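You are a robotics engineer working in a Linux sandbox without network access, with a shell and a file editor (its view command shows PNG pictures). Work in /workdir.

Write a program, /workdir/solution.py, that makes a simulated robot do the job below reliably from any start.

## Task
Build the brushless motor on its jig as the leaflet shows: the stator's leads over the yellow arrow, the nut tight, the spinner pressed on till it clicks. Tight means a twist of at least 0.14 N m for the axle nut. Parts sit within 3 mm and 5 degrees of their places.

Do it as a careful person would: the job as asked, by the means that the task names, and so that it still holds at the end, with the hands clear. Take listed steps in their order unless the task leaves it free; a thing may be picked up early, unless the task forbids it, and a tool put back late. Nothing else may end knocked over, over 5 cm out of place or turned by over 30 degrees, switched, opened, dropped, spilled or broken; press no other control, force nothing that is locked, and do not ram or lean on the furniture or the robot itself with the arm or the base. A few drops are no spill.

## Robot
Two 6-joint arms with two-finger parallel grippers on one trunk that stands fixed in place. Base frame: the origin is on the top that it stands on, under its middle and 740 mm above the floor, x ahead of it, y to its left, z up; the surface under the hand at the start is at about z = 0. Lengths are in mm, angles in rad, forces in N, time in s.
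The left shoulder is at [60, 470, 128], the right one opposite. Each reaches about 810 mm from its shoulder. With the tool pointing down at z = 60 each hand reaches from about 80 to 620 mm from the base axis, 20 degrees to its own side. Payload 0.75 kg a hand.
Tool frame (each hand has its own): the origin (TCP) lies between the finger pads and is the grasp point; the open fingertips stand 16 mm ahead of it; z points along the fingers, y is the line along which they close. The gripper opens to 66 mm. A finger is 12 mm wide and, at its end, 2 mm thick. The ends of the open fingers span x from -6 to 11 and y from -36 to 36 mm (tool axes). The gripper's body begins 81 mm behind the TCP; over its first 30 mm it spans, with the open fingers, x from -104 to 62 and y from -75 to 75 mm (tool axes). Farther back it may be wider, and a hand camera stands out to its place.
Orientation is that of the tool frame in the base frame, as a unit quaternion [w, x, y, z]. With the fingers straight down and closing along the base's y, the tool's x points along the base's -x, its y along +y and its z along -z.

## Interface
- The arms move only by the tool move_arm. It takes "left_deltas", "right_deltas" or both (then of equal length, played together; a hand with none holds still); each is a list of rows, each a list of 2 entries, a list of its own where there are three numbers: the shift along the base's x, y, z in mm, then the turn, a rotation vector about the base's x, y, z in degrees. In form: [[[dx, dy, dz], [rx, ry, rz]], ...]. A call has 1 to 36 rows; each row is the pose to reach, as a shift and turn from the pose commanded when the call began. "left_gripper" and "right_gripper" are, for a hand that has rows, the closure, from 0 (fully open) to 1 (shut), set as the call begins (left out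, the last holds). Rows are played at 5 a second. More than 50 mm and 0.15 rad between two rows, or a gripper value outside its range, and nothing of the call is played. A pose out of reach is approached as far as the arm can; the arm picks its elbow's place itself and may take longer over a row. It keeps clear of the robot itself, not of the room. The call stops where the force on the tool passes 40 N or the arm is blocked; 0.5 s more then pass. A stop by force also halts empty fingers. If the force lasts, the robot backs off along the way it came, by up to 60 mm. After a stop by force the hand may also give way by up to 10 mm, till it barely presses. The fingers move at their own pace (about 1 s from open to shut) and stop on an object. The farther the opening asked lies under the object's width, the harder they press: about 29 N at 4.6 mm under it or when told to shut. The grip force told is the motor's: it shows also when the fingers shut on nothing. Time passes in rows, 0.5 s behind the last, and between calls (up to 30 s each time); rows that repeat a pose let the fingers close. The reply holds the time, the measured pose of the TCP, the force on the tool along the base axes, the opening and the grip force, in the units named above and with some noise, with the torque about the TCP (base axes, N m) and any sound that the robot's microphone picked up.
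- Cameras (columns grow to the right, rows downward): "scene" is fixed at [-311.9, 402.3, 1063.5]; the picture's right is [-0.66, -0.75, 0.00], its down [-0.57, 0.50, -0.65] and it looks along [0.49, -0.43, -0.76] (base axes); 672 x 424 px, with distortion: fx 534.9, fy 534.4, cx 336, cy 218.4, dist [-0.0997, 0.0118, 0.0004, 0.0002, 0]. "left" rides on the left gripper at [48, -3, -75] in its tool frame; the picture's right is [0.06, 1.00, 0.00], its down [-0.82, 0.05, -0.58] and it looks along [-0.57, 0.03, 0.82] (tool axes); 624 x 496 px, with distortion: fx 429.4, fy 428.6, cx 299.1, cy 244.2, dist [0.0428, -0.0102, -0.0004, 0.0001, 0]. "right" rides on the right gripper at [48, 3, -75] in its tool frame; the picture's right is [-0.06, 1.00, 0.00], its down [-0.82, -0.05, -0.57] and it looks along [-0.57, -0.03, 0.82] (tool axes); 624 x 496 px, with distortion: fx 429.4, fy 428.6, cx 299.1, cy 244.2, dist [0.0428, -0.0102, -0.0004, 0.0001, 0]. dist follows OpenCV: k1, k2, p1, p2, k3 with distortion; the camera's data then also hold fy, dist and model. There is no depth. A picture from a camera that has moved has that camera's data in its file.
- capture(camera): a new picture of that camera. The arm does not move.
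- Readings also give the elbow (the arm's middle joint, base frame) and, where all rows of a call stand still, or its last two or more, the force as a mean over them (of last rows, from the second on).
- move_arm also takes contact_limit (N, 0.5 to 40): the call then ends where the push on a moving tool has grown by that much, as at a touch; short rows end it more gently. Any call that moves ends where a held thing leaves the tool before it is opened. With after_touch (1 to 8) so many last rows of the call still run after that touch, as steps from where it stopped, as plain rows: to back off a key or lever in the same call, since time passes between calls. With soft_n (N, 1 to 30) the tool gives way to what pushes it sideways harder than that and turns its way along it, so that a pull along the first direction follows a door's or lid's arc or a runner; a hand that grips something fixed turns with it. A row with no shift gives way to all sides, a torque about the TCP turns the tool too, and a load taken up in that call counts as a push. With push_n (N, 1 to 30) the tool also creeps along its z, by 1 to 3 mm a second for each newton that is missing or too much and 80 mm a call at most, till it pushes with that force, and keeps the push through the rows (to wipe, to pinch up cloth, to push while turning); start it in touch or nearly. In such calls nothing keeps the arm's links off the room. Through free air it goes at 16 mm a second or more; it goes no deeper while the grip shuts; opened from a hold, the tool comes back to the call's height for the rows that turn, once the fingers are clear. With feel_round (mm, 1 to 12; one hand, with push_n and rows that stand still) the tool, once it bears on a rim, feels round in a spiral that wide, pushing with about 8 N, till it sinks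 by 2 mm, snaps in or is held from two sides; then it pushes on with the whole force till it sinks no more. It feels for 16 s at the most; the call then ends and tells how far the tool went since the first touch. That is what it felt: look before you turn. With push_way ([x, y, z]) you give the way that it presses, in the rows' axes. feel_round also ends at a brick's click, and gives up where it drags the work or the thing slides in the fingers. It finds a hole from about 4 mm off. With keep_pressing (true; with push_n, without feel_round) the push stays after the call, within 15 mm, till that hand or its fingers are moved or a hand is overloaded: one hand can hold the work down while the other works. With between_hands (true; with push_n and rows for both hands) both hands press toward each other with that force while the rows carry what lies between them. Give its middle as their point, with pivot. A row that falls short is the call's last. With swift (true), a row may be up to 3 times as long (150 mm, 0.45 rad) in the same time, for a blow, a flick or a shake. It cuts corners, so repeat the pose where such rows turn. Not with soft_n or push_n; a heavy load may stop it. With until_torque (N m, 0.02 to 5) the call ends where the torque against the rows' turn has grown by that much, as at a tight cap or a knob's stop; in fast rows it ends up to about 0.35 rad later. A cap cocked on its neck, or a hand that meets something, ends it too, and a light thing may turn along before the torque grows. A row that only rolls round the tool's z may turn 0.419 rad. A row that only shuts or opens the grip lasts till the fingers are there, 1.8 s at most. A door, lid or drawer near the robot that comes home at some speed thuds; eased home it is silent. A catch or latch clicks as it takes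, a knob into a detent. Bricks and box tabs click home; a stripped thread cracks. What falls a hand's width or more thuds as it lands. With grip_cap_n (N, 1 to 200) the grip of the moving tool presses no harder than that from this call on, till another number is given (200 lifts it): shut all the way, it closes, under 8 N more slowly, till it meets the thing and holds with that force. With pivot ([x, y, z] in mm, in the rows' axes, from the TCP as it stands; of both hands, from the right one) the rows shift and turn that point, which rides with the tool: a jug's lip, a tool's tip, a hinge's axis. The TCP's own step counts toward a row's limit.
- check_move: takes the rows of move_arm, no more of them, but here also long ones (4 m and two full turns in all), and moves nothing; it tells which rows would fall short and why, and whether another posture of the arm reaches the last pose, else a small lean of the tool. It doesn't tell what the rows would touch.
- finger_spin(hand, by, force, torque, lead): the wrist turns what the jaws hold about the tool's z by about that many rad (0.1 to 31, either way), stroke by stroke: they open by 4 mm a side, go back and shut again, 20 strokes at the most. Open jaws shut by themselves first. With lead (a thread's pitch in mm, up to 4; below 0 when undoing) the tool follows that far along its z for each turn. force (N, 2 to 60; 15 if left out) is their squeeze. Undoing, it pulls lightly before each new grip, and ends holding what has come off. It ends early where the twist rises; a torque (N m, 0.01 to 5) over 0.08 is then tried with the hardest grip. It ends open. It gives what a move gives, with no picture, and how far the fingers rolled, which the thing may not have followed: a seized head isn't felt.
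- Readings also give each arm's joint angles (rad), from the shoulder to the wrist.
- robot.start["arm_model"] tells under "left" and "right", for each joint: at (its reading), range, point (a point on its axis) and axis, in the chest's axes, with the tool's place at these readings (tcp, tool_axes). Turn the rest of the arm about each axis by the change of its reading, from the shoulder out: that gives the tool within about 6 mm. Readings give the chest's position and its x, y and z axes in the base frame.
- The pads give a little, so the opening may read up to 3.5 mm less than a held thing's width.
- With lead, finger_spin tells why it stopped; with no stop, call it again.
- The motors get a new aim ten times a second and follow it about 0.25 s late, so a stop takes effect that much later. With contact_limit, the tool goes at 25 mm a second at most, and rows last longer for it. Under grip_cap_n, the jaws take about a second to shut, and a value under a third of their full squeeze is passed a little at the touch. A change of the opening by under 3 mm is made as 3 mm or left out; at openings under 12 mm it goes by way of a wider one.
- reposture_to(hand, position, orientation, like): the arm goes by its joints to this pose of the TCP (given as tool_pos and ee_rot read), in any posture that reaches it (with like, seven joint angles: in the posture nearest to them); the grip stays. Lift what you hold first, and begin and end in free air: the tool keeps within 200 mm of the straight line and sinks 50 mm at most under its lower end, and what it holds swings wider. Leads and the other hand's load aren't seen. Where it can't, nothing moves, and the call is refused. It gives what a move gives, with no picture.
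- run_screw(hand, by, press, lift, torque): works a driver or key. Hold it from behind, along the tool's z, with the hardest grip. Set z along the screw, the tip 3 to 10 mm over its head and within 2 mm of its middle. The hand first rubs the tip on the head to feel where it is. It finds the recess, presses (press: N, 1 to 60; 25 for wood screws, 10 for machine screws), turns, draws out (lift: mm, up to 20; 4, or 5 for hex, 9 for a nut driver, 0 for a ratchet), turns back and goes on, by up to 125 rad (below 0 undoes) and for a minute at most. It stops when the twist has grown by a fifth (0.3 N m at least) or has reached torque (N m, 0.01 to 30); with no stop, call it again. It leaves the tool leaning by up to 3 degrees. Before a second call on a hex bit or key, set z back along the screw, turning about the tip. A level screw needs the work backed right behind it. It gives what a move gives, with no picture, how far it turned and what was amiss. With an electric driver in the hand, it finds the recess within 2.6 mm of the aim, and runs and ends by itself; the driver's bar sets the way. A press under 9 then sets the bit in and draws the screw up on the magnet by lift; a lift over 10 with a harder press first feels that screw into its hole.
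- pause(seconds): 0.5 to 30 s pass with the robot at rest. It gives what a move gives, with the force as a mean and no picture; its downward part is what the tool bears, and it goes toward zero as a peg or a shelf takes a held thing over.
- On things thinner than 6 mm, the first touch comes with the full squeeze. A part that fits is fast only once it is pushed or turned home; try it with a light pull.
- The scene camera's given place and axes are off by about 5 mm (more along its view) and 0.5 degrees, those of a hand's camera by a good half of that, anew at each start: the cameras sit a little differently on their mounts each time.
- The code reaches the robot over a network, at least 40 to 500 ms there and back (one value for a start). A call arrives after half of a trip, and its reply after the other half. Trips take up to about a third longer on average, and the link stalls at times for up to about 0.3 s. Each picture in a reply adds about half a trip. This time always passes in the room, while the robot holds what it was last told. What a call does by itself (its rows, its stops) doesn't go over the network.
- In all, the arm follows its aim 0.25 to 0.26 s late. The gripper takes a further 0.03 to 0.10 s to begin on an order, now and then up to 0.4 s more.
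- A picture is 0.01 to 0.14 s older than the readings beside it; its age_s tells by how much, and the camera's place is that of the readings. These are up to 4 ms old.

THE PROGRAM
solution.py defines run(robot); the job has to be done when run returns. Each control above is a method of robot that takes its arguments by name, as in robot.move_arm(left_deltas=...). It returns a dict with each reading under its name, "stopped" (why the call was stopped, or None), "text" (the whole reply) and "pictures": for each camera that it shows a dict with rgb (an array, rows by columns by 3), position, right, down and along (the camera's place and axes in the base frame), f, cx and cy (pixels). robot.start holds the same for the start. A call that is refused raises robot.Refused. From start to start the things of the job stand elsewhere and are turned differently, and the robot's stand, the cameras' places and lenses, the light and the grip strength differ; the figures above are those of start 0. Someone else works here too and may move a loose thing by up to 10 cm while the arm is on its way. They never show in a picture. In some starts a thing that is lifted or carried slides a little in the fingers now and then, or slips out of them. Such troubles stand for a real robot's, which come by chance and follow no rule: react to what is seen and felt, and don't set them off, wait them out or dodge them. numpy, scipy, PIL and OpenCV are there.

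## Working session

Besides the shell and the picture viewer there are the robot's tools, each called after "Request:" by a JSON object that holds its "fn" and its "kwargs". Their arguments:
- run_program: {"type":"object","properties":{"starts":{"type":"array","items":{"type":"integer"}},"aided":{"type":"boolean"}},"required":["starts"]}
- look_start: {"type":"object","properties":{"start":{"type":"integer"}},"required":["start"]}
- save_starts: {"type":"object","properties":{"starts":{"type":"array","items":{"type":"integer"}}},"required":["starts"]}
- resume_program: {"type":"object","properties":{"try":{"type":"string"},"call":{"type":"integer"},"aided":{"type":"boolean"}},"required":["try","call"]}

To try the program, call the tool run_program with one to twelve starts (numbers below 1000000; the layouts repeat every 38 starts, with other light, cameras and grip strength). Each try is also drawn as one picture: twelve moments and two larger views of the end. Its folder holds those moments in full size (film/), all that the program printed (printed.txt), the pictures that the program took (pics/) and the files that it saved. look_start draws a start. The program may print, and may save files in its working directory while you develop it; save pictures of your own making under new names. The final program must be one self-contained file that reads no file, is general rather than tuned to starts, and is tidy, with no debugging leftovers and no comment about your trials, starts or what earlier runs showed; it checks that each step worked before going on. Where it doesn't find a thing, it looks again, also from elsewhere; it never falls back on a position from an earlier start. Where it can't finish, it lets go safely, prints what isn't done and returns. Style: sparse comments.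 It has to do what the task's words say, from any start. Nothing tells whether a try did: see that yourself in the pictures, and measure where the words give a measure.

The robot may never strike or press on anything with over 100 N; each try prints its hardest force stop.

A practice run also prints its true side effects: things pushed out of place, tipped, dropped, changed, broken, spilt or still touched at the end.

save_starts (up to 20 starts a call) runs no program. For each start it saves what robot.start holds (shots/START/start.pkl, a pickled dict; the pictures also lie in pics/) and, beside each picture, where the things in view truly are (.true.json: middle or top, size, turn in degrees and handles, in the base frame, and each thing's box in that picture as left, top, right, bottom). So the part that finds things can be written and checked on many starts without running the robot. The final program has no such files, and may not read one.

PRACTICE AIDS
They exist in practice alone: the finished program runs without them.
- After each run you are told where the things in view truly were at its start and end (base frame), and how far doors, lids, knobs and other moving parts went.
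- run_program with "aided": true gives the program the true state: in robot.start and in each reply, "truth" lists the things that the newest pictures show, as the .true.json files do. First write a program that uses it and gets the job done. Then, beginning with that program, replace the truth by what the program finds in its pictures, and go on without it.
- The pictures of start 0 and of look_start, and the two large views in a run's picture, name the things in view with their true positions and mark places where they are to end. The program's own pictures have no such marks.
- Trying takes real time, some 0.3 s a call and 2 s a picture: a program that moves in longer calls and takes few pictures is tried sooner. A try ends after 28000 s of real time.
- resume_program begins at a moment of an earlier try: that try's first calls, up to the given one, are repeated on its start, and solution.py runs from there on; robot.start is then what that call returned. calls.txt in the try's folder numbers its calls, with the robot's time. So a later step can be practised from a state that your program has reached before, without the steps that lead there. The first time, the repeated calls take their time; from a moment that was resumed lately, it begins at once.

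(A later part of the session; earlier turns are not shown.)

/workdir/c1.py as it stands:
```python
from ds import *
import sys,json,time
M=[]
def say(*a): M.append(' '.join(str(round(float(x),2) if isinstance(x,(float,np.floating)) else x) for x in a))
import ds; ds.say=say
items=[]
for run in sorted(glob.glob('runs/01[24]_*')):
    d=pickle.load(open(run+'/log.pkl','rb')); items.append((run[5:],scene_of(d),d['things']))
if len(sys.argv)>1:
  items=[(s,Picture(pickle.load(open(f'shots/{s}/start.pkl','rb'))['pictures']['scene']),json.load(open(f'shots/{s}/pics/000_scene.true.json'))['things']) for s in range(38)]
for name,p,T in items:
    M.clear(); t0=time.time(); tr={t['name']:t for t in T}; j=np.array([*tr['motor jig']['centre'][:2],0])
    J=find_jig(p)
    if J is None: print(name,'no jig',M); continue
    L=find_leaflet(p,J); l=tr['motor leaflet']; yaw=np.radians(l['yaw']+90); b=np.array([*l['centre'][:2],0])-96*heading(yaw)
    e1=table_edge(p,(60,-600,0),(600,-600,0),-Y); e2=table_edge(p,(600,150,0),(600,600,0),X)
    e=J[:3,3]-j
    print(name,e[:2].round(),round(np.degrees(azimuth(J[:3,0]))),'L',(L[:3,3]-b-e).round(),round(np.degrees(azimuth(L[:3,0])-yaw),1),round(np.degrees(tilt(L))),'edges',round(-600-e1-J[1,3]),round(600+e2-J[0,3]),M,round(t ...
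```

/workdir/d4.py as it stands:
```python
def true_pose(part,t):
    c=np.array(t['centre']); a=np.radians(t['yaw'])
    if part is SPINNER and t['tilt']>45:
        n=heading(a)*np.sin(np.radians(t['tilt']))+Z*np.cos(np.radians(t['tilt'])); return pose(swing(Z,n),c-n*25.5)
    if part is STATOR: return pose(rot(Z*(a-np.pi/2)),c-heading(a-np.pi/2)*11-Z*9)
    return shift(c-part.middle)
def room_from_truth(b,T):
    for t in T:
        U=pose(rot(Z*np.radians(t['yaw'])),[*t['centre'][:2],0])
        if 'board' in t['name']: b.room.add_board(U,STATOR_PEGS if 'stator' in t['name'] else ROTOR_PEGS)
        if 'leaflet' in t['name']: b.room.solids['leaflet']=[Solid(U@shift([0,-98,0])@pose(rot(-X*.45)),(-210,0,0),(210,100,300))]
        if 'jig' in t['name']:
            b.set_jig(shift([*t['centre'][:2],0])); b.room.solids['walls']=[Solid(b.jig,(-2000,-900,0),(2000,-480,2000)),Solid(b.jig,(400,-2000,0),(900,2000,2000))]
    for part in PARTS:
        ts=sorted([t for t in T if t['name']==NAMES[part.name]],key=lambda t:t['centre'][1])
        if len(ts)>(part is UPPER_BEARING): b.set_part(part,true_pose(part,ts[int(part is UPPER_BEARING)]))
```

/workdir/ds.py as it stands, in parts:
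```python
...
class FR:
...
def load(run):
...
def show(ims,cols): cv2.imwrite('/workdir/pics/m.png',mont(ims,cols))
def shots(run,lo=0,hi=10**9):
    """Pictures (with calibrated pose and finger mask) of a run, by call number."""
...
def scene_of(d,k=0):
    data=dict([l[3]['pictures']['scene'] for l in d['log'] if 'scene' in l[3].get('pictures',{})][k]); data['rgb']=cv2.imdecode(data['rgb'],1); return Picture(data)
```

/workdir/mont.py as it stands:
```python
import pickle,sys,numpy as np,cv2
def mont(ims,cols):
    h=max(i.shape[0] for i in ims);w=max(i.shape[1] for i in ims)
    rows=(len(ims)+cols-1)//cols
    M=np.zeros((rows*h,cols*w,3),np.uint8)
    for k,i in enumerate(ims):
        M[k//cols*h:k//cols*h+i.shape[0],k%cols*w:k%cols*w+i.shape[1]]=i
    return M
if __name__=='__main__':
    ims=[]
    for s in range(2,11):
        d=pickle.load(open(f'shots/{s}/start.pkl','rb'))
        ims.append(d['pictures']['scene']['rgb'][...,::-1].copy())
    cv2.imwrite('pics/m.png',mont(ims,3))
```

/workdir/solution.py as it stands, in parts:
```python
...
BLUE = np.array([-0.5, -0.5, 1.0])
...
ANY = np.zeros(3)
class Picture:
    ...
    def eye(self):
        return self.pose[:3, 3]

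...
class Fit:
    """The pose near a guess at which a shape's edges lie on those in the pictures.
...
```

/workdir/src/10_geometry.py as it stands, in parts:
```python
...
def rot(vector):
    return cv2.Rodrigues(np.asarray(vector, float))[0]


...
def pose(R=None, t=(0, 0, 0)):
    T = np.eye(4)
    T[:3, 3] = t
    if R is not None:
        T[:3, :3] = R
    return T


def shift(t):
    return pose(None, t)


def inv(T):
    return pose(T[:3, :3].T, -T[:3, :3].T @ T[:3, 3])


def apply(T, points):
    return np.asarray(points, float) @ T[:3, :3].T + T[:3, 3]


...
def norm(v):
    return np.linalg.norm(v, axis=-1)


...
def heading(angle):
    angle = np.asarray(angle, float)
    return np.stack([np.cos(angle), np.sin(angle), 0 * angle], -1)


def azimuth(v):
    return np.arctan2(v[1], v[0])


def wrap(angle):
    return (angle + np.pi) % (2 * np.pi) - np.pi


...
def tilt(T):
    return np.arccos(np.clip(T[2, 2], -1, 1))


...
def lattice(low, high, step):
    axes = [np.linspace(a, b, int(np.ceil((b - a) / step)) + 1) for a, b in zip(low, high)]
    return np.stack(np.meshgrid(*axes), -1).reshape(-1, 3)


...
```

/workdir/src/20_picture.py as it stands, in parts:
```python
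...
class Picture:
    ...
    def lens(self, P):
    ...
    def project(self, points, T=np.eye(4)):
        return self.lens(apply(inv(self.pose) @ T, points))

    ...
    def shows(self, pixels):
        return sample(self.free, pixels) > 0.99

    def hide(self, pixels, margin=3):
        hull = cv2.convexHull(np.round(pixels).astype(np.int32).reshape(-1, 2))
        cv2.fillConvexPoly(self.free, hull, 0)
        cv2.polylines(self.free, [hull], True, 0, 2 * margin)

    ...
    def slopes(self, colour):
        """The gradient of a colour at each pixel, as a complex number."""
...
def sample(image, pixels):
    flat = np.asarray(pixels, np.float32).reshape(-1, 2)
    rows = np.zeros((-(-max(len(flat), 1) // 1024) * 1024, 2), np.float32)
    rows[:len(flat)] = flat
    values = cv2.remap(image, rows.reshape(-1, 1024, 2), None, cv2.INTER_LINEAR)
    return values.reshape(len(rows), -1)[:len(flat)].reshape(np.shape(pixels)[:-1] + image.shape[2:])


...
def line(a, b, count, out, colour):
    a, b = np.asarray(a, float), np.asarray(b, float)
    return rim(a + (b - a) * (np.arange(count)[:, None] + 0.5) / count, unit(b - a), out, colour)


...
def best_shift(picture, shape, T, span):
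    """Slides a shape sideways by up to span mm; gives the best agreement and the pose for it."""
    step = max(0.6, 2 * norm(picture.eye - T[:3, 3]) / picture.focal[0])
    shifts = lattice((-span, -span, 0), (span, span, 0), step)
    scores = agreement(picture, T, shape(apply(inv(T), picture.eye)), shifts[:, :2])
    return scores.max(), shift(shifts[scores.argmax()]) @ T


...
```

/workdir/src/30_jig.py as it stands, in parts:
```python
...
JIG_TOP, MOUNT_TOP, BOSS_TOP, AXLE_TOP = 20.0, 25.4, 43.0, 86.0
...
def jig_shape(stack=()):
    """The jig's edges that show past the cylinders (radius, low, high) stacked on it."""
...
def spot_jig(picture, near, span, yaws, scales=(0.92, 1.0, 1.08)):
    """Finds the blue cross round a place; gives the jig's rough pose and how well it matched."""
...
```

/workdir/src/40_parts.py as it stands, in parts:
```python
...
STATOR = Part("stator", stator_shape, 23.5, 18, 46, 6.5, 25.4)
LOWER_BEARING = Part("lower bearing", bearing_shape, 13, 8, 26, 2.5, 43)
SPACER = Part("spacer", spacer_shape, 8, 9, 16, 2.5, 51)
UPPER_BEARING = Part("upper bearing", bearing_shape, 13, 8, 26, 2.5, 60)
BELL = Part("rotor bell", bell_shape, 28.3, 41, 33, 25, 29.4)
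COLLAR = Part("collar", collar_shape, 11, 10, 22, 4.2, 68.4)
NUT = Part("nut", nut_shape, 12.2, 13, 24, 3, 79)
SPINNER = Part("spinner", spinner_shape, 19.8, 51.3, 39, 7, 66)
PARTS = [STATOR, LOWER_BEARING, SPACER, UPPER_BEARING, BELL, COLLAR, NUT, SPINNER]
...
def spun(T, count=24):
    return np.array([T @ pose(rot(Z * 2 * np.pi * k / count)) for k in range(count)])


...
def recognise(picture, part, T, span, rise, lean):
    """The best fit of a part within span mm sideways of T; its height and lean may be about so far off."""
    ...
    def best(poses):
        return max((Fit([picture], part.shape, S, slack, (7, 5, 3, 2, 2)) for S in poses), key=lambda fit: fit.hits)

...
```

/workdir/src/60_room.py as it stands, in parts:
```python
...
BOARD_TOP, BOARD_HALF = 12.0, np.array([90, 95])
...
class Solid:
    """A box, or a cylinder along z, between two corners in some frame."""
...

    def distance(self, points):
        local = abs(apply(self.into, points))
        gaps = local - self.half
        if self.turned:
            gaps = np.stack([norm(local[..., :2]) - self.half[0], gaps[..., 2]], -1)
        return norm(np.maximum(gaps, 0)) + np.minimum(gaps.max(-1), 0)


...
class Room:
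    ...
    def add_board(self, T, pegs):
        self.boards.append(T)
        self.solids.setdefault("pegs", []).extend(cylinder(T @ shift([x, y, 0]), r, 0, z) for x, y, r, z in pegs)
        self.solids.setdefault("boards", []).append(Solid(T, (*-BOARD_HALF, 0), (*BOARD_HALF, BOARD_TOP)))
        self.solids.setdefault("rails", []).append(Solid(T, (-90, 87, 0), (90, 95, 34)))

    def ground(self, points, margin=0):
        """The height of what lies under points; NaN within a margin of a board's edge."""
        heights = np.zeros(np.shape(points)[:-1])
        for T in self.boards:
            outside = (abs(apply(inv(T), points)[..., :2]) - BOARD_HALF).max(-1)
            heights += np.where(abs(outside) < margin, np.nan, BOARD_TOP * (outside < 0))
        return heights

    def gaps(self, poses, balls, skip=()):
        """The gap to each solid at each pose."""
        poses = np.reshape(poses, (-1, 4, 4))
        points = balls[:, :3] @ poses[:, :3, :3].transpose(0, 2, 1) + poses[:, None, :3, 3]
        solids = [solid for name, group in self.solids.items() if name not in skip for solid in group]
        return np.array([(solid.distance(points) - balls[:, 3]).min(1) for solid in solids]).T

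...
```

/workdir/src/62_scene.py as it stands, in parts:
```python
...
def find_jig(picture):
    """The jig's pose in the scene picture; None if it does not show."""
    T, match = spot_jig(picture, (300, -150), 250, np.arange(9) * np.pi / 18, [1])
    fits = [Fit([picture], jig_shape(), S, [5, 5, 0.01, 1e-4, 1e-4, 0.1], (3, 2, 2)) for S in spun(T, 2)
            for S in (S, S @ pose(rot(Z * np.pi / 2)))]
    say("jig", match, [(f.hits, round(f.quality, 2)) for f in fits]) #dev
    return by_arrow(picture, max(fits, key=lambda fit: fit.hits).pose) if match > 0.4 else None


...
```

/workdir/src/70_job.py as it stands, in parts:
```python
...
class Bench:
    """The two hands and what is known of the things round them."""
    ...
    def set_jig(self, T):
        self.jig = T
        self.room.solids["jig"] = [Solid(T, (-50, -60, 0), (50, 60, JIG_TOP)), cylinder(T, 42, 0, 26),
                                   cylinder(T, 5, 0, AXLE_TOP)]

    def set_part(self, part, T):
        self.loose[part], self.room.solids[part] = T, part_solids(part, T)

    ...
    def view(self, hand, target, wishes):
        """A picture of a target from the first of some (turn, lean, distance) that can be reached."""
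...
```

```bash
cd /workdir && cat tab.py | head -20; python3 - <<'E'
import re
s=open('c1.py').read()
s=s.replace("j=np.array([*tr['motor jig']['centre'][:2],0])","\n    if 'motor jig' not in tr or 'motor leaflet' not in tr: print(name,'truth missing',list(tr)); continue\n    j=np.array([*tr['motor jig']['centre'][:2],0])").replace("for t in T}; ","for t in T}")
s=s.replace("json.load(open(f'shots/{s}/pics/000_scene.true.json'))['things']","[t for c in ('scene','left','right') for t in json.load(open(f'shots/{s}/pics/000_{c}.true.json'))['things']]")
open('c1.py','w').write(s)
s=open('src/62_scene.py').read()
s=s.replace("[(f.hits, round(f.quality, 2)) for f in fits]","[f.hits for f in fits]")
open('src/62_scene.py','w').write(s)
E
python3 c1.py all | cut -c1-170
```

```text
import json,pickle
for s in range(38):
    T={}
    seen=[]
    for c in ['scene','left','right']:
        for t in json.load(open(f'shots/{s}/pics/000_{c}.true.json'))['things']:
            k=(t['name'],tuple(t['centre']))
            T[k]=t
    d=pickle.load(open(f'shots/{s}/start.pkl','rb'))
    print('---',s,d['left_tool_pos'],d['right_tool_pos'],d['pictures']['scene']['position'], d['chest position'])
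    print('; '.join(f"{t['name'].replace('parts board','B')} {[int(x) for x in t['centre']]} y{t['yaw']:.0f}"+(f" T{t['tilt']}" if t['tilt'] else '') for k,t in T.items()))
0 [-3.  3.] 0 L [13. -4.  3.] -2.2 30 edges -483 405 ['jig 0.73 [131, 80, 120, 80]', 'leaflet 0.55', 'edge 0.28', 'edge 0.61'] 0.4
1 [-13.   4.] 0 L [ 1. -1.  7.] -0.9 29 edges -481 406 ['jig 0.71 [118, 72, 109, 72]', 'leaflet 0.43', 'edge 0.51', 'edge 0.22'] 0.5
2 [  7. -11.] 1 L [ 2.  0. -1.] -1.3 29 edges -490 395 ['jig 0.73 [98, 72, 89, 69]', 'leaflet 0.52', 'edge 0.5', 'edge 0.16'] 0.5
3 [ 5. -4.] 0 L [ 1.  1. 11.] 0.4 30 edges -482 409 ['jig 0.72 [114, 73, 104, 68]', 'leaflet 0.55', 'edge 0.52', 'edge 0.38'] 0.4
4 [14. -0.] 0 L [ 1.  3. 13.] 0.5 29 edges -480 409 ['jig 0.75 [138, 84, 126, 86]', 'leaflet 0.47', 'edge 0.25', 'edge 0.51'] 0.5
5 truth missing ['wound stator', 'ball bearing', 'brass spacer', 'rotor bell', 'axle collar', 'axle nut', 'spinner cap', 'rotor parts board', 'motor jig']
6 [  8. -14.] 1 L [12.  0.  1.] -0.7 29 edges -505 262 ['jig 0.66 [101, 78, 96, 75]', 'leaflet 0.41', 'edge 0.43', 'edge 0.0'] 0.5
7 [-4.  9.] 0 L [ 4. -1. -1.] -0.1 29 edges -474 403 ['jig 0.82 [159, 108, 147, 108]', 'leaflet 0.45', 'edge 0.17', 'edge 0.66'] 0.5
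8 truth missing ['ball bearing', 'brass spacer', 'rotor bell', 'axle collar', 'axle nut', 'spinner cap', 'rotor parts board', 'motor jig']
9 [-3. -3.] 0 L [ 1. -2.  3.] -0.8 30 edges -492 396 ['jig 0.81 [158, 103, 143, 103]', 'leaflet 0.43', 'edge 0.15', 'edge 0.69'] 0.5
10 [-0.  3.] 0 L [2. 1. 2.] 0.3 29 edges -579 396 ['jig 0.82 [159, 114, 144, 114]', 'leaflet 0.52', 'edge 0.18', 'edge 0.65'] 0.6
11 [10.  8.] -1 L [ 2. -3.  2.] -0.3 27 edges -497 260 ['jig 0.81 [151, 113, 137, 113]', 'leaflet 0.57', 'edge 0.45', 'edge 0.08'] 0.5
12 [ 1. -7.] 0 L [ 2. -1. 10.] -0.5 30 edges -482 407 ['jig 0.73 [134, 88, 125, 85]', 'leaflet 0.53', 'edge 0.51', 'edge 0.19'] 0.5
13 [-131. -109.] 54 L [112. 111.  -1.] 1.1 30 edges -386 401 ['jig 0.63 [34, 36, 34, 38]', 'leaflet 0.36', 'edge 0.39', 'edge 0.05'] 0.6
14 [6. 4.] 0 L [ 1.  1. 10.] 0.6 30 edges -482 406 ['jig 0.72 [121, 75, 114, 74]', 'leaflet 0.6', 'edge 0.51', 'edge 0.11'] 0.5
15 [ 0. 11.] 1 L [8. 1. 4.] -1.1 30 edges -483 396 ['jig 0.71 [132, 84, 121, 82]', 'leaflet 0.52', 'edge 0.5', 'edge 0.22'] 0.5
16 [-9. -7.] 0 L [ 2. -1.  7.] 0.1 31 edges -482 401 ['jig 0.76 [116, 70, 106, 71]', 'leaflet 0.59', 'edge 0.58', 'edge 0.45'] 0.5
17 [18.  4.] 0 L [3. 1. 8.] -0.7 29 edges -496 412 ['jig 0.78 [114, 64, 102, 64]', 'leaflet 0.47', 'edge 0.44', 'edge 0.61'] 0.5
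18 [ 7. 13.] -1 L [ 7. -4.  4.] 0.9 30 edges -477 406 ['jig 0.68 [96, 75, 89, 73]', 'leaflet 0.61', 'edge 0.44', 'edge 0.32'] 0.4
19 [-3. -3.] 0 L [ 2.  0. -5.] -0.3 28 edges -505 396 ['jig 0.84 [172, 111, 158, 111]', 'leaflet 0.52', 'edge 0.3', 'edge 0.13'] 0.5
20 [ 17. -16.] 1 L [ 5.  0. 10.] 0.6 30 edges -494 401 ['jig 0.69 [128, 80, 119, 79]', 'leaflet 0.53', 'edge 0.47', 'edge 0.48'] 0.4
21 [-14.  -9.] 0 L [ 1. -3.  6.] -0.3 30 edges -483 398 ['jig 0.74 [118, 79, 108, 79]', 'leaflet 0.6', 'edge 0.52', 'edge 0.36'] 0.5
22 [-8.  5.] 0 L [1. 0. 6.] 0.6 31 edges -479 404 ['jig 0.8 [139, 56, 127, 56]', 'leaflet 0.49', 'edge 0.43', 'edge 0.59'] 0.5
23 [-4. -7.] 0 L [ 4. -3.  6.] 0.2 30 edges -483 403 ['jig 0.74 [118, 76, 110, 73]', 'leaflet 0.57', 'edge 0.44', 'edge 0.54'] 0.4
24 [ 3. -0.] 0 L [ 1.  1. 11.] 0.5 30 edges -489 404 ['jig 0.68 [123, 84, 113, 82]', 'leaflet 0.61', 'edge 0.53', 'edge 0.29'] 0.5
25 [ 5. -4.] 0 L [ 6. -2.  5.] -0.3 30 edges -482 400 ['jig 0.75 [132, 78, 119, 78]', 'leaflet 0.51', 'edge 0.44', 'edge 0.53'] 0.5
26 [3. 6.] 0 L [4. 2. 3.] 0.0 27 edges -486 405 ['jig 0.82 [171, 100, 157, 100]', 'leaflet 0.49', 'edge 0.19', 'edge 0.63'] 0.5
27 [-4.  9.] 0 L [4. 0. 0.] -0.4 27 edges -561 407 ['jig 0.83 [181, 121, 159, 121]', 'leaflet 0.46', 'edge 0.19', 'edge 0.2'] 0.6
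28 [9. 4.] 0 L [ 3. -1.  3.] -0.6 27 edges -529 408 ['jig 0.81 [161, 112, 149, 112]', 'leaflet 0.49', 'edge 0.22', 'edge 0.33'] 0.5
29 [-3. -0.] 0 L [ 4. -4. -2.] -1.9 29 edges -481 402 ['jig 0.75 [114, 68, 105, 70]', 'leaflet 0.57', 'edge 0.52', 'edge 0.34'] 0.5
30 [ 7. -3.] 0 L [ 3. -1.  6.] 0.1 29 edges -483 263 ['jig 0.68 [116, 73, 108, 71]', 'leaflet 0.58', 'edge 0.51', 'edge 0.07'] 0.5
31 [-1. 13.] 1 L [ 5. -9. -1.] 1.1 30 edges -469 400 ['jig 0.75 [129, 78, 116, 78]', 'leaflet 0.63', 'edge 0.54', 'edge 0.33'] 0.5
32 [2. 3.] 0 L [ 1. -1. 10.] 0.8 30 edges -480 403 ['jig 0.73 [124, 82, 115, 80]', 'leaflet 0.58', 'edge 0.42', 'edge 0.28'] 0.5
33 [-3.  3.] -1 L [ 2. -2.  3.] -0.0 28 edges -498 405 ['jig 0.83 [166, 116, 153, 116]', 'leaflet 0.45', 'edge 0.3', 'edge 0.14'] 0.5
34 [  2. -10.] 0 L [2. 2. 2.] -1.6 29 edges -488 402 ['jig 0.74 [119, 69, 108, 66]', 'leaflet 0.56', 'edge 0.56', 'edge 0.27'] 0.5
35 [1. 2.] 1 L [ 5. -3. -1.] -1.2 29 edges -482 401 ['jig 0.73 [120, 71, 108, 72]', 'leaflet 0.57', 'edge 0.44', 'edge 0.24'] 0.5
36 [ 3. 11.] 1 L [ 4. -2.  5.] 1.2 30 edges -480 398 ['jig 0.72 [120, 71, 111, 70]', 'leaflet 0.58', 'edge 0.58', 'edge 0.46'] 0.4
37 [ 2. -1.] 0 L [ 2.  1. 10.] 0.8 30 edges -482 403 ['jig 0.83 [166, 96, 154, 96]', 'leaflet 0.38', 'edge 0.39', 'edge 0.24'] 0.5
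```

```bash
cd /workdir && cat > src/62_scene.py <<'E'


# ---------------------------------------------------------------- finding the fixtures

def highest(candidates):
    return max(candidates, key=lambda candidate: candidate[0])


def most_hits(fits):
    return max(fits, key=lambda fit: fit.hits)


def by_arrow(picture, T):
    """Which of the four like turns of the jig's cross its arrow shows."""
    def yellowness(S):
        arrow, beside = (sample(picture.rgb, picture.project([[-41, y, JIG_TOP] for y in ys], S)).mean(0)
                         for ys in ((-1, 0, 1), (-11, 11)))
        return (beside - arrow) @ BLUE
    return max(spun(T, 4), key=yellowness)


def find_jig(picture):
    """The jig's pose in the scene picture; None if it does not show."""
    spots = [spot_jig(picture, P, 60, np.arange(9) * np.pi / 18, [1]) for P in lattice((180, -300, 0), (420, 60, 0), 120)]
    fit = most_hits(Fit([picture], jig_shape(), S, [5, 5, 0.01, 1e-4, 1e-4, 0.1], (3, 2, 2))
                    for T, _ in sorted(spots, key=lambda spot: -spot[1])[:6] for S in spun(T, 4))
    say("jig", fit.hits, fit.quality) #dev
    return fit.pose if fit.quality > 0.5 else None


# The leaflet's frame lies in the middle of its lower edge, with z up its face.
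LEAFLET_LEAN = pose(rot(Y * 0.52), Z * 4)
LEAFLET = np.concatenate([line((0, -205, 0), (0, 205, 0), 40, -Z, WHITE),
                          line((0, -205, 297), (0, 205, 297), 30, Z, WHITE)]
                         + [line((0, 210 * s, 5), (0, 210 * s, 292), 25, Y * s, WHITE) for s in (-1, 1)])


def find_leaflet(picture, jig):
    score, T = highest(best_shift(picture, lambda eye: LEAFLET, pose(rot(Z * yaw), jig[:3, 3] + P) @ LEAFLET_LEAN, 40)
                       for P in lattice((120, -160, 0), (280, 160, 0), 80) for yaw in np.arange(-0.3, 0.31, 0.03))
    say("leaflet", score) #dev
    return Fit([picture], lambda eye: LEAFLET, T, [8, 8, 1, 0.003, 0.005, 0.02], (4, 3, 2)).pose


PLAN = np.stack(np.meshgrid(np.arange(0, 800, 2.0), np.arange(-800, 400, 2.0), BOARD_TOP, indexing="ij"), -1)[:, :, 0]


def wood_plan(pictures):
    """A plan of the table: 1 where things are the colour of wood, -1 where not, 0 where unseen."""
    layers = []
    for picture in pictures:
        warmth = cv2.GaussianBlur(picture.rgb @ np.float32(WOOD) / (picture.rgb.mean(2) + 20), (0, 0), 1.5)
        pixels, rays = picture.project(PLAN), picture.eye - PLAN
        seen = picture.shows(pixels) & (rays[..., 2] > 0.5 * norm(rays))
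        layers.append((sample(warmth, pixels), seen / norm(rays) ** 2))
    values = np.concatenate([warmth[weight > 0] for warmth, weight in layers])
    table = np.percentile(values, 30)
    votes = sum(np.clip((warmth - table - 0.2) / 0.1, -1, 1) * weight for warmth, weight in layers)
    return np.float32(votes / (sum(weight for _, weight in layers) + 1e-9))


def table_reach(plan, positions):
    """Where along a plan's rows the table ends; the first position if it cannot be seen to."""
    profile = gaussian_filter1d(plan.mean(1), 2, order=1)
    return positions[profile.argmax() if profile.max() > 0.02 else 0]


def board_shape(eye):
    """A board's outline; its rail runs along +y."""
    edges = []
    for out, reach, length, top in ((X, 90, 80, 12), (-X, 90, 80, 12), (-Y, 95, 85, 12), (Y, 95, 85, 34)):
        middle, along = out * reach + Z * top * (eye @ out < reach), np.cross(Z, out) * length
        edges.append(line(middle - along, middle + along, 24, out, WOOD))
    return np.concatenate(edges + [line((-85, 87, 34), (85, 87, 34), 24, -Y, ANY)])


def find_boards(pictures, plan):
    a, b = np.meshgrid(*[np.arange(-150, 151, 2.0)] * 2, indexing="ij")
    yaws, matches = np.arange(30) * np.pi / 60, []
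    for yaw in yaws:
        size = np.maximum(abs(a * np.cos(yaw) + b * np.sin(yaw)), abs(b * np.cos(yaw) - a * np.sin(yaw)))
        pattern = np.float32((size < 92) * (0.3 + (size > 78)) - 1.0 * (size > 96) * (size < 110))
        matches.append(cv2.filter2D(plan, -1, pattern / abs(pattern).sum(), borderType=cv2.BORDER_CONSTANT))
    matches, boards = np.array(matches), []
    for _ in range(2):
        k, i, j = np.unravel_index(matches.argmax(), matches.shape)
        T = pose(rot(Z * yaws[k]), PLAN[i, j] * [1, 1, 0])
        views = [picture for picture in pictures if norm((picture.eye - T[:3, 3])[:2]) < 280]
        fits = [Fit(views, board_shape, S, [6, 6, 1, 0.005, 0.005, 0.05], (12, 8, 5, 3, 3)) for S in spun(T, 4)]
        say("board", matches.max(), [(f.hits, round(float(f.quality), 2)) for f in fits]) #dev
        if matches.max() > 0.45:
            boards.append(most_hits(fits).pose)
        matches[:, norm(PLAN - PLAN[i, j]) < 160] = 0
    return boards
E
python3 - <<'E'
s=open('/workdir/src/60_room.py').read()
s=s.replace('''    def distance(self, points):
        local''','''    def cover(self, picture):
        """Hides this solid in a picture."""
        points = lattice(-self.half, self.half, max(20, self.half.max() / 6))
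        if self.turned:
            points[:, :2] *= np.minimum(1, self.half[0] / (norm(points[:, :2]) + 1e-9))[:, None]
        seen = apply(inv(self.into @ picture.pose), points)
        if (seen[:, 2] > 10).any():
            picture.hide(picture.lens(seen[seen[:, 2] > 10]))

    def distance(self, points):
        local''')
s=s.replace('''    def ground(self''','''    def cover(self, picture, names):
        for name in names:
            for solid in self.solids.get(name, []):
                solid.cover(picture)

    def ground(self''')
open('/workdir/src/60_room.py','w').write(s)
s=open('/workdir/src/70_job.py').read()
s=s.replace('''    def set_part(self''','''    def set_leaflet(self, T):
        self.room.solids["leaflet"] = [Solid(T, (-3, -212, -4), (12, 212, 300)),
                                       Solid(T @ inv(LEAFLET_LEAN), (90, -212, 0), (195, 212, 130))]

    def set_walls(self, front, right):
        self.room.solids["walls"] = [Solid(np.eye(4), (-2000, -2000, 0), (2000, right, 2000)),
                                     Solid(np.eye(4), (front, -2000, 0), (2000, 2000, 2000))]

    def set_part(self''')
open('/workdir/src/70_job.py','w').write(s)
E
cat > c2.py <<'E'
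from ds import *
import sys,json,time
M=[]
def say(*a): M.append(' '.join(str(round(float(x),2) if isinstance(x,(float,np.floating)) else x) for x in a))
import ds; ds.say=say
ims=[]
for run in sorted(glob.glob('runs/01[24]_*')):
    P,d=shots(run[5:],'survey'); P=[p for p in P if p.n>d['survey'][0]]; tr={t['name']:t for t in d['things']}; M.clear(); t0=time.time()
    b=Bench(FR(d['start'])); sc=scene_of(d); J=find_jig(sc); L=find_leaflet(sc,J); j=np.array([*tr['motor jig']['centre'][:2],0])
    b.set_jig(shift(j)); b.set_leaflet(shift(j-J[:3,3])@L)
    for p in P: b.room.cover(p,['robot','jig','leaflet'])
    plan=wood_plan(P); B=find_boards(P,plan)
    front=table_reach(plan[305:,350:],PLAN[305:,0,0]); right=table_reach(plan[40:290,95::-1].T,PLAN[0,95::-1,1])
    out=[]
    for T in B:
        t=min((t for t in d['things'] if 'board' in t['name']),key=lambda t:norm(t['centre']-T[:3,3])); out.append(((T[:3,3]-t['centre']+17*Z).round(),round(np.degrees(wrap(azimuth(T[:3,0])-np.radians(t['yaw']))),1)))
    print(run[5:],front-j[0],right-j[1],out,M[2:],round(time.time()-t0,1))
    ims.append(cv2.cvtColor(np.uint8((plan[::-1,::-1]+1)*127),cv2.COLOR_GRAY2BGR)[::2,::2])
show(ims,4)
E
python3 c2.py
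```

```text
012_start1 280.0 -476.0 [(array([-1.,  1.,  1.]), np.float64(-0.1)), (array([1., 2., 1.]), np.float64(-1.3))] ['board 0.78 [(95, 0.23), (152, 0.37), (140, 0.33), (236, 0.55)]', 'board 0.74 [(108, 0.28), (148, 0.41), (161, 0.44), (254, 0.65)]'] 2.6
012_start11 386.0 -474.0 [(array([-1., -0.,  1.]), np.float64(0.2)), (array([1., 0., 0.]), np.float64(-0.6))] ['board 0.85 [(202, 0.46), (230, 0.52), (346, 0.75), (162, 0.36)]', 'board 0.78 [(137, 0.32), (214, 0.52), (199, 0.53), (344, 0.83)]'] 2.5
012_start35 386.0 -476.0 [(array([1., 1., 1.]), np.float64(0.2)), (array([-0., -1.,  1.]), np.float64(-0.3))] ['board 0.87 [(170, 0.4), (151, 0.35), (320, 0.74), (142, 0.31)]', 'board 0.86 [(100, 0.26), (189, 0.5), (138, 0.34), (349, 0.88)]'] 2.6
012_start9 280.0 -474.0 [(array([-1., -0.,  1.]), np.float64(0.3)), (array([ 0.,  1., -0.]), np.float64(-0.4))] ['board 0.86 [(229, 0.53), (69, 0.16), (360, 0.8), (117, 0.25)]', 'board 0.75 [(186, 0.44), (151, 0.38), (203, 0.57), (321, 0.78)]'] 2.4
014_start11 386.0 -474.0 [(array([-1., -0.,  2.]), np.float64(0.2)), (array([ 1.,  0., -0.]), np.float64(-0.7))] ['board 0.85 [(184, 0.43), (248, 0.58), (360, 0.79), (126, 0.28)]', 'board 0.78 [(152, 0.37), (193, 0.47), (217, 0.58), (316, 0.76)]'] 2.5
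014_start13 386.0 -476.0 [(array([-2., -1.,  2.]), np.float64(-0.0)), (array([1., 1., 1.]), np.float64(-0.2))] ['board 0.89 [(126, 0.32), (198, 0.48), (105, 0.26), (315, 0.74)]', 'board 0.84 [(125, 0.37), (161, 0.52), (294, 0.84), (87, 0.24)]'] 2.7
014_start25 388.0 -476.0 [(array([2., 2., 1.]), np.float64(-0.5)), (array([-1., -1.,  1.]), np.float64(-0.3))] ['board 0.87 [(163, 0.42), (194, 0.58), (281, 0.73), (125, 0.31)]', 'board 0.84 [(125, 0.3), (225, 0.54), (130, 0.32), (338, 0.76)]'] 2.5
014_start31 280.0 -476.0 [(array([-1., -0.,  2.]), np.float64(-0.2)), (array([ 1.,  1., -0.]), np.float64(0.0))] ['board 0.9 [(122, 0.3), (226, 0.59), (179, 0.47), (320, 0.78)]', 'board 0.73 [(139, 0.33), (210, 0.5), (198, 0.49), (278, 0.64)]'] 2.6
```

View /workdir/pics/m.png

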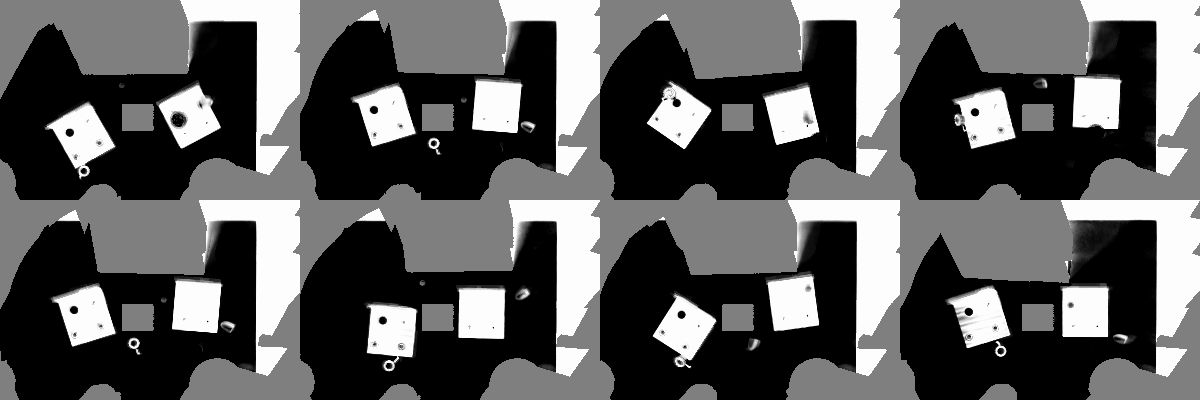

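```bash
cd /workdir && python3 - <<'E'
s=open('src/62_scene.py').read()
s=s.replace('''    profile = gaussian_filter1d(plan.mean(1), 2, order=1)
    return positions[profile.argmax() if profile.max() > 0.02 else 0]''','''    steps = (plan[4:] - plan[:-4] > 1.3).sum(1)
    return positions[steps.argmax() + 2 if steps.max() > 25 else 0]''')
s=s.replace('''def highest(candidates):
    return max(candidates, key=lambda candidate: candidate[0])


def most_hits(fits):
    return max(fits, key=lambda fit: fit.hits)


''','')
open('src/62_scene.py','w').write(s)
s=open('src/20_picture.py').read()
s+='''

def most_hits(fits):
    return max(fits, key=lambda fit: fit.hits)


def highest(candidates):
    return max(candidates, key=lambda candidate: candidate[0])
'''
open('src/20_picture.py','w').write(s)
s=open('src/40_parts.py').read()
s=s.replace("return max((Fit([picture], part.shape, S, slack, (7, 5, 3, 2, 2)) for S in poses), key=lambda fit: fit.hits)","return most_hits(Fit([picture], part.shape, S, slack, (7, 5, 3, 2, 2)) for S in poses)")
s=s.replace("39, 7, 66)","39, 7, 65)")
open('src/40_parts.py','w').write(s)
E
cat > src/63_search.py <<'E'


# ---------------------------------------------------------------- finding the parts

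def resting(part, tip, yaw):
    """A part tipped toward a heading, with its lowest point at z = 0 and its middle over the origin."""
    lowest = part.height / 2 * abs(np.cos(tip)) + part.radius * np.sin(tip)
    return pose(rot(heading(yaw + np.pi / 2) * tip), Z * lowest) @ shift(-part.middle)


def usual_rests(part):
    if part is SPINNER:
        return [resting(part, np.pi / 2, yaw) for yaw in np.arange(16) * np.pi / 8]
    return [pose(rot(Z * yaw)) for yaw in ((0, 0.17, 0.35) if part is STATOR else (0,))]


def odd_rests(part):
    if part is SPINNER:
        return [np.eye(4)] + [resting(part, 1.95, yaw) for yaw in np.arange(16) * np.pi / 8]
    return [resting(part, 0.3, yaw) @ T for yaw in np.arange(6) * np.pi / 3 for T in usual_rests(part)]


def best_views(pictures, point, radius, count):
    """The pictures that show a place best."""
    ranked = []
    for picture in pictures:
        ray = picture.eye - point
        shown = picture.shows(picture.project(point + radius * heading(np.arange(8) * np.pi / 4))).mean()
        if shown > 0.6 and ray[2] > 0.55 * norm(ray):
            ranked.append((shown ** 2 * ray[2] / norm(ray) ** 2, picture))
    return [picture for _, picture in sorted(ranked, key=lambda view: -view[0])[:count]]


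def is_plain(picture, point, span):
    pixels = picture.project(point + lattice((-span, -span, 0), (span, span, 0), 2))
    return (abs(sample(np.abs(picture.slopes(ANY)), pixels)) * picture.shows(pixels) > 5).sum() < 12


def scan(pictures, room, part, rests, tiles):
    """The likeliest poses of a part among tiles of the table, apart from each other and from known things."""
    found = []
    for P in tiles:
        P = P + Z * room.ground(P)
        for picture in best_views(pictures, P, 25, 3):
            if not is_plain(picture, P + Z * 10, 40):
                found += [best_shift(picture, part.shape, shift(P) @ T, 36) for T in rests]
    chosen = []
    for score, T in sorted(found, key=lambda candidate: -candidate[0]):
        middle = apply(T, part.middle)
        taken = room.gaps(np.eye(4), np.array([[*middle, 0]]), ["table", "boards", "rails", "pegs", part]).min() < 4
        if score > 0.12 and not taken and all(norm(middle - apply(S, part.middle)) > 14 for S in chosen):
            chosen.append(T)
        if len(chosen) == 7:
            break
    return chosen


def confirm(pictures, room, part, T):
    """How well a part near T shows in the pictures together, and its pose."""
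    T = shift(Z * (room.ground(apply(T, part.middle)) - room.ground(T[:3, 3]) * 0)) @ T if False else T
    views = best_views(pictures, apply(T, part.middle), part.radius, 4)
    fits = [recognise(picture, part, T, 10, 6, 0.15) for picture in views]
    if not fits:
        return 0, T
    best = most_hits(fits)
    fits = [recognise(picture, part, best.pose, 4, 3, 0.02) for picture in views]
    return sum(fit.hits for fit in fits) / (sum(fit.visible for fit in fits) + 20), best.pose
E
cat > c3.py <<'E'
from ds import *
import sys,json,time
import ds; ds.say=lambda *a:0
exec(open('d4.py').read())
NAMES={'stator':'wound stator','lower bearing':'ball bearing','upper bearing':'ball bearing','spacer':'brass spacer','rotor bell':'rotor bell','collar':'axle collar','nut':'axle nut','spinner':'spinner cap'}
def prep(run):
    P,d=shots(run,'survey'); P=[p for p in P if p.n>d['survey'][0]]; tr={t['name']:t for t in d['things']}
    b=Bench(FR(d['start'])); sc=scene_of(d); J=find_jig(sc); L=find_leaflet(sc,J); j=np.array([*tr['motor jig']['centre'][:2],0])
    b.set_jig(shift(j)); b.set_leaflet(shift(j-J[:3,3])@L)
    for p in P: b.room.cover(p,['robot','jig','leaflet'])
    plan=wood_plan(P)
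    for T in find_boards(P,plan): b.room.add_board(T,[])
    b.set_walls(table_reach(plan[305:],PLAN[305:,0,0]),table_reach(plan[:,95::-1].T,PLAN[0,95::-1,1]))
    return P,d,b
if __name__=='__main__':
  for run in sys.argv[1:]:
    P,d,b=prep(run); print(run)
    tiles=lattice((60,-690,0),(660,330,0),66)
    for part in [STATOR,BELL,LOWER_BEARING,UPPER_BEARING,COLLAR,SPACER,SPINNER,NUT]:
        t0=time.time(); C=scan(P,b.room,part,usual_rests(part),tiles); t1=time.time()
        R=[confirm(P,b.room,part,T) for T in C]
        ts=[t for t in d['things'] if t['name']==NAMES[part.name]]
        def err(T): 
            c=apply(T,part.middle+(X*11 if part is STATOR else 0)); return min((c-t['centre'] for t in ts),key=norm)
        v,T=highest(R); b.set_part(part,T)
        print(' ',part.name,err(T).round(1),round(np.degrees(tilt(T))),ts[0]['tilt'],' '.join(f"{v:.2f}{'*' if norm(err(T))<18 else ''}" for v,T in R),f'{t1-t0:.1f} {time.time()-t1:.1f}')
E
(python3 c3.py 012_start1 012_start35 012_start9 > /tmp/a.txt 2>&1 &  python3 c3.py 014_start11 014_start13 014_start31 > /tmp/b.txt 2>&1; wait); cat /tmp/a.txt /tmp/b.txt
```

```text
012_start1
  stator [19.7 -2.2 -0.1] 0 0 0.80 0.22 0.26 0.19 0.22 0.27 0.23 3.0 4.7
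  rotor bell [-2.4 -1.6  0.4] 0 0 0.88* 0.26 0.31 0.28 0.26 0.25 0.24 1.2 2.8
  lower bearing [ 0.1  4.2 -3.1] 1 0 0.92* 0.92* 0.92* 0.62 0.31 0.22 0.92* 1.0 1.5
  upper bearing [ 0.5  3.1 -1.4] 1 0 0.92* 0.92* 0.62 0.31 0.22 0.92* 0.11 1.0 1.7
  collar [ 0.2  2.2 -7.7] 0 0 0.81* 0.30 0.27 0.11 0.41 0.15 0.21 0.9 0.8
  spacer [ 2.9  7.6 -6.8] 0 0 0.84* 0.29 0.39 0.32 0.24 0.19 0.37 1.0 1.0
  spinner [-0.7 -2.5 -1.3] 89 91 0.61 0.82* 0.45 0.38 0.52 0.33 0.43 15.2 12.3
  nut [0.3 1.4 0.6] 0 0 0.89* 0.51 0.28 0.28 0.43 0.45 0.31 1.1 1.0
012_start35
  stator [ 1.   0.7 -1.1] 1 0 0.94* 0.94* 0.34 0.29* 0.19 0.29 0.94* 2.5 3.8
  rotor bell [ 0.2 -1.  -1.3] 14 14 0.89* 0.31 0.26 0.32 0.22 0.31 0.27 1.2 2.8
  lower bearing [ 0.5  2.1 -2.4] 1 0 0.92* 0.92* 0.92* 0.62 0.41 0.26 0.40 1.0 1.6
  upper bearing [ 1.4  4.3 -4.6] 3 0 0.92* 0.92* 0.62 0.41 0.26 0.40 1.0 1.4
  collar [ 2.7  2.  -7.6] 0 0 0.80* 0.54 0.56 0.28 0.29 0.25 0.15 1.0 1.1
  spacer [ 5.   1.9 -6.9] 0 0 0.85* 0.39 0.45 0.42 0.39 0.38 0.27 1.0 1.0
  spinner [ 0.6  0.3 -0.2] 92 91 0.63 0.34 0.44 0.71* 0.42 0.46 0.44 14.4 10.5
  nut [-0.9  1.9 -0.2] 0 0 0.84* 0.60 0.61 0.60 0.47 0.32 0.28 0.9 0.9
012_start9
  stator [22.6 14.6 -7. ] 25 27 0.83 0.76 0.26 0.30 0.24 0.25 0.23 2.7 4.8
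  rotor bell [-0.6  0.7 -0.7] 15 15 0.83* 0.82* 0.38 0.27 0.29 0.24 0.25 1.2 2.4
  lower bearing [ 0.5  1.2 -2.8] 1 0 0.92* 0.92* 0.45 0.92* 0.21 0.23 0.23 0.9 1.5
  upper bearing [ 2.2  2.9 -3.6] 1 0 0.92* 0.45 0.92* 0.21 0.23 0.23 0.26 0.9 1.7
  collar [ 4.3  2.7 -8.9] 0 0 0.87* 0.55 0.32 0.29 0.26 0.20 0.22 1.0 0.9
  spacer [-0.1  2.9 -5.9] 0 0 0.81* 0.43 0.33 0.37 0.30 0.35 0.31 1.0 1.0
  spinner [ 1.9  2.6 -7.1] 89 91 0.75* 0.57 0.40 0.44 0.32 0.43 0.45 15.1 11.0
  nut [-1.8  3.7  0.5] 0 0 0.82* 0.58 0.48 0.27 0.40 0.51 0.31 1.0 0.9
014_start11
  stator [-0.5  1.1 -1.5] 1 0 0.90* 0.19 0.27 0.27* 0.32* 0.29 0.20 3.1 4.4
  rotor bell [-1.   0.6 -1.4] 0 0 0.84* 0.34 0.30 0.18 0.31 0.19 0.26 1.4 2.8
  lower bearing [-0.1  0.4 -2. ] 1 0 0.92* 0.92* 0.92* 0.45 0.24 0.91* 0.29 1.3 1.7
  upper bearing [ 3.1  3.3 -6. ] 3 0 0.92* 0.92* 0.45 0.24 0.91* 0.29 1.1 1.5
  collar [ 2.6  2.  -5.5] 0 0 0.88* 0.46 0.28 0.16 0.20 0.20 0.14 1.0 1.1
  spacer [ 0.4  4.4 -6.6] 0 0 0.84* 0.30 0.36 0.44 0.37 0.36 0.19 1.2 1.1
  spinner [-1.7  0.9 -0.2] 82 91 0.61 0.83* 0.45 0.47 0.45 0.43 0.28 17.4 10.8
  nut [ 1.3  2.2 -1.4] 0 0 0.84* 0.53 0.46 0.28 0.35 0.33 0.29 1.0 0.9
014_start13
  stator [-0.1  2.3 -0.4] 0 0 0.92* 0.92* 0.24 0.25 0.23 0.17 0.19 2.7 4.1
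  rotor bell [ 0.3  1.7 -0.7] 0 0 0.93* 0.32 0.32 0.29 0.31 0.37 0.28 1.3 3.0
  lower bearing [ 2.9  3.6 -4.9] 3 0 0.92* 0.92* 0.91* 0.56 0.26 0.40 0.11 1.0 1.6
  upper bearing [ 2.9  3.6 -4.9] 3 0 0.92* 0.91* 0.56 0.26 0.40 0.11 0.17 1.0 1.7
  collar [-1.8  2.  -5.7] 0 0 0.89* 0.54 0.60 0.19 0.10 0.20 0.20 1.0 1.0
  spacer [ 3.3  7.8 -6.6] 0 0 0.75* 0.20 0.51 0.46 0.27 0.19 0.29 1.0 1.0
  spinner [-2.5 -1.4 -1.1] 88 91 0.86* 0.61 0.45 0.41 0.39 0.48 0.37 15.0 8.6
  nut [ 3.1  2.2 -1.2] 0 0 0.87* 0.58 0.44 0.58 0.37 0.27 0.51 1.0 1.0
014_start31
  stator [-0.1  2.2 -2.3] 1 0 0.92* 0.36 0.25 0.27 0.24 0.18 0.31 2.7 4.3
  rotor bell [-1.2  0.1 -0.6] 0 0 0.83* 0.27 0.24 0.28 0.24 0.28 0.20 1.1 2.4
  lower bearing [ 0.4  2.8 -2.5] 1 0 0.92* 0.92* 0.50 0.29 0.30 0.26 0.18 0.9 1.8
  upper bearing [-0.5  1.6 -2.4] 1 0 0.92* 0.50 0.29 0.30 0.26 0.18 0.27 0.9 2.0
  collar [ 3.9  4.1 -9.6] 0 0 0.86* 0.32 0.17 0.28 0.20 0.11 0.23 0.9 0.9
  spacer [ 6.8  2.2 -7.3] 0 0 0.85* 0.35 0.33 0.34 0.27 0.31 0.21 1.0 0.9
  spinner [ 0.7 -3.4 -5. ] 96 91 0.41 0.42 0.60* 0.42 0.41 0.44 0.42 14.5 8.7
  nut [ 1.9  1.4 -2.3] 0 0 0.88* 0.88* 0.40 0.32 0.38 0.39 0.33 0.9 1.1
```

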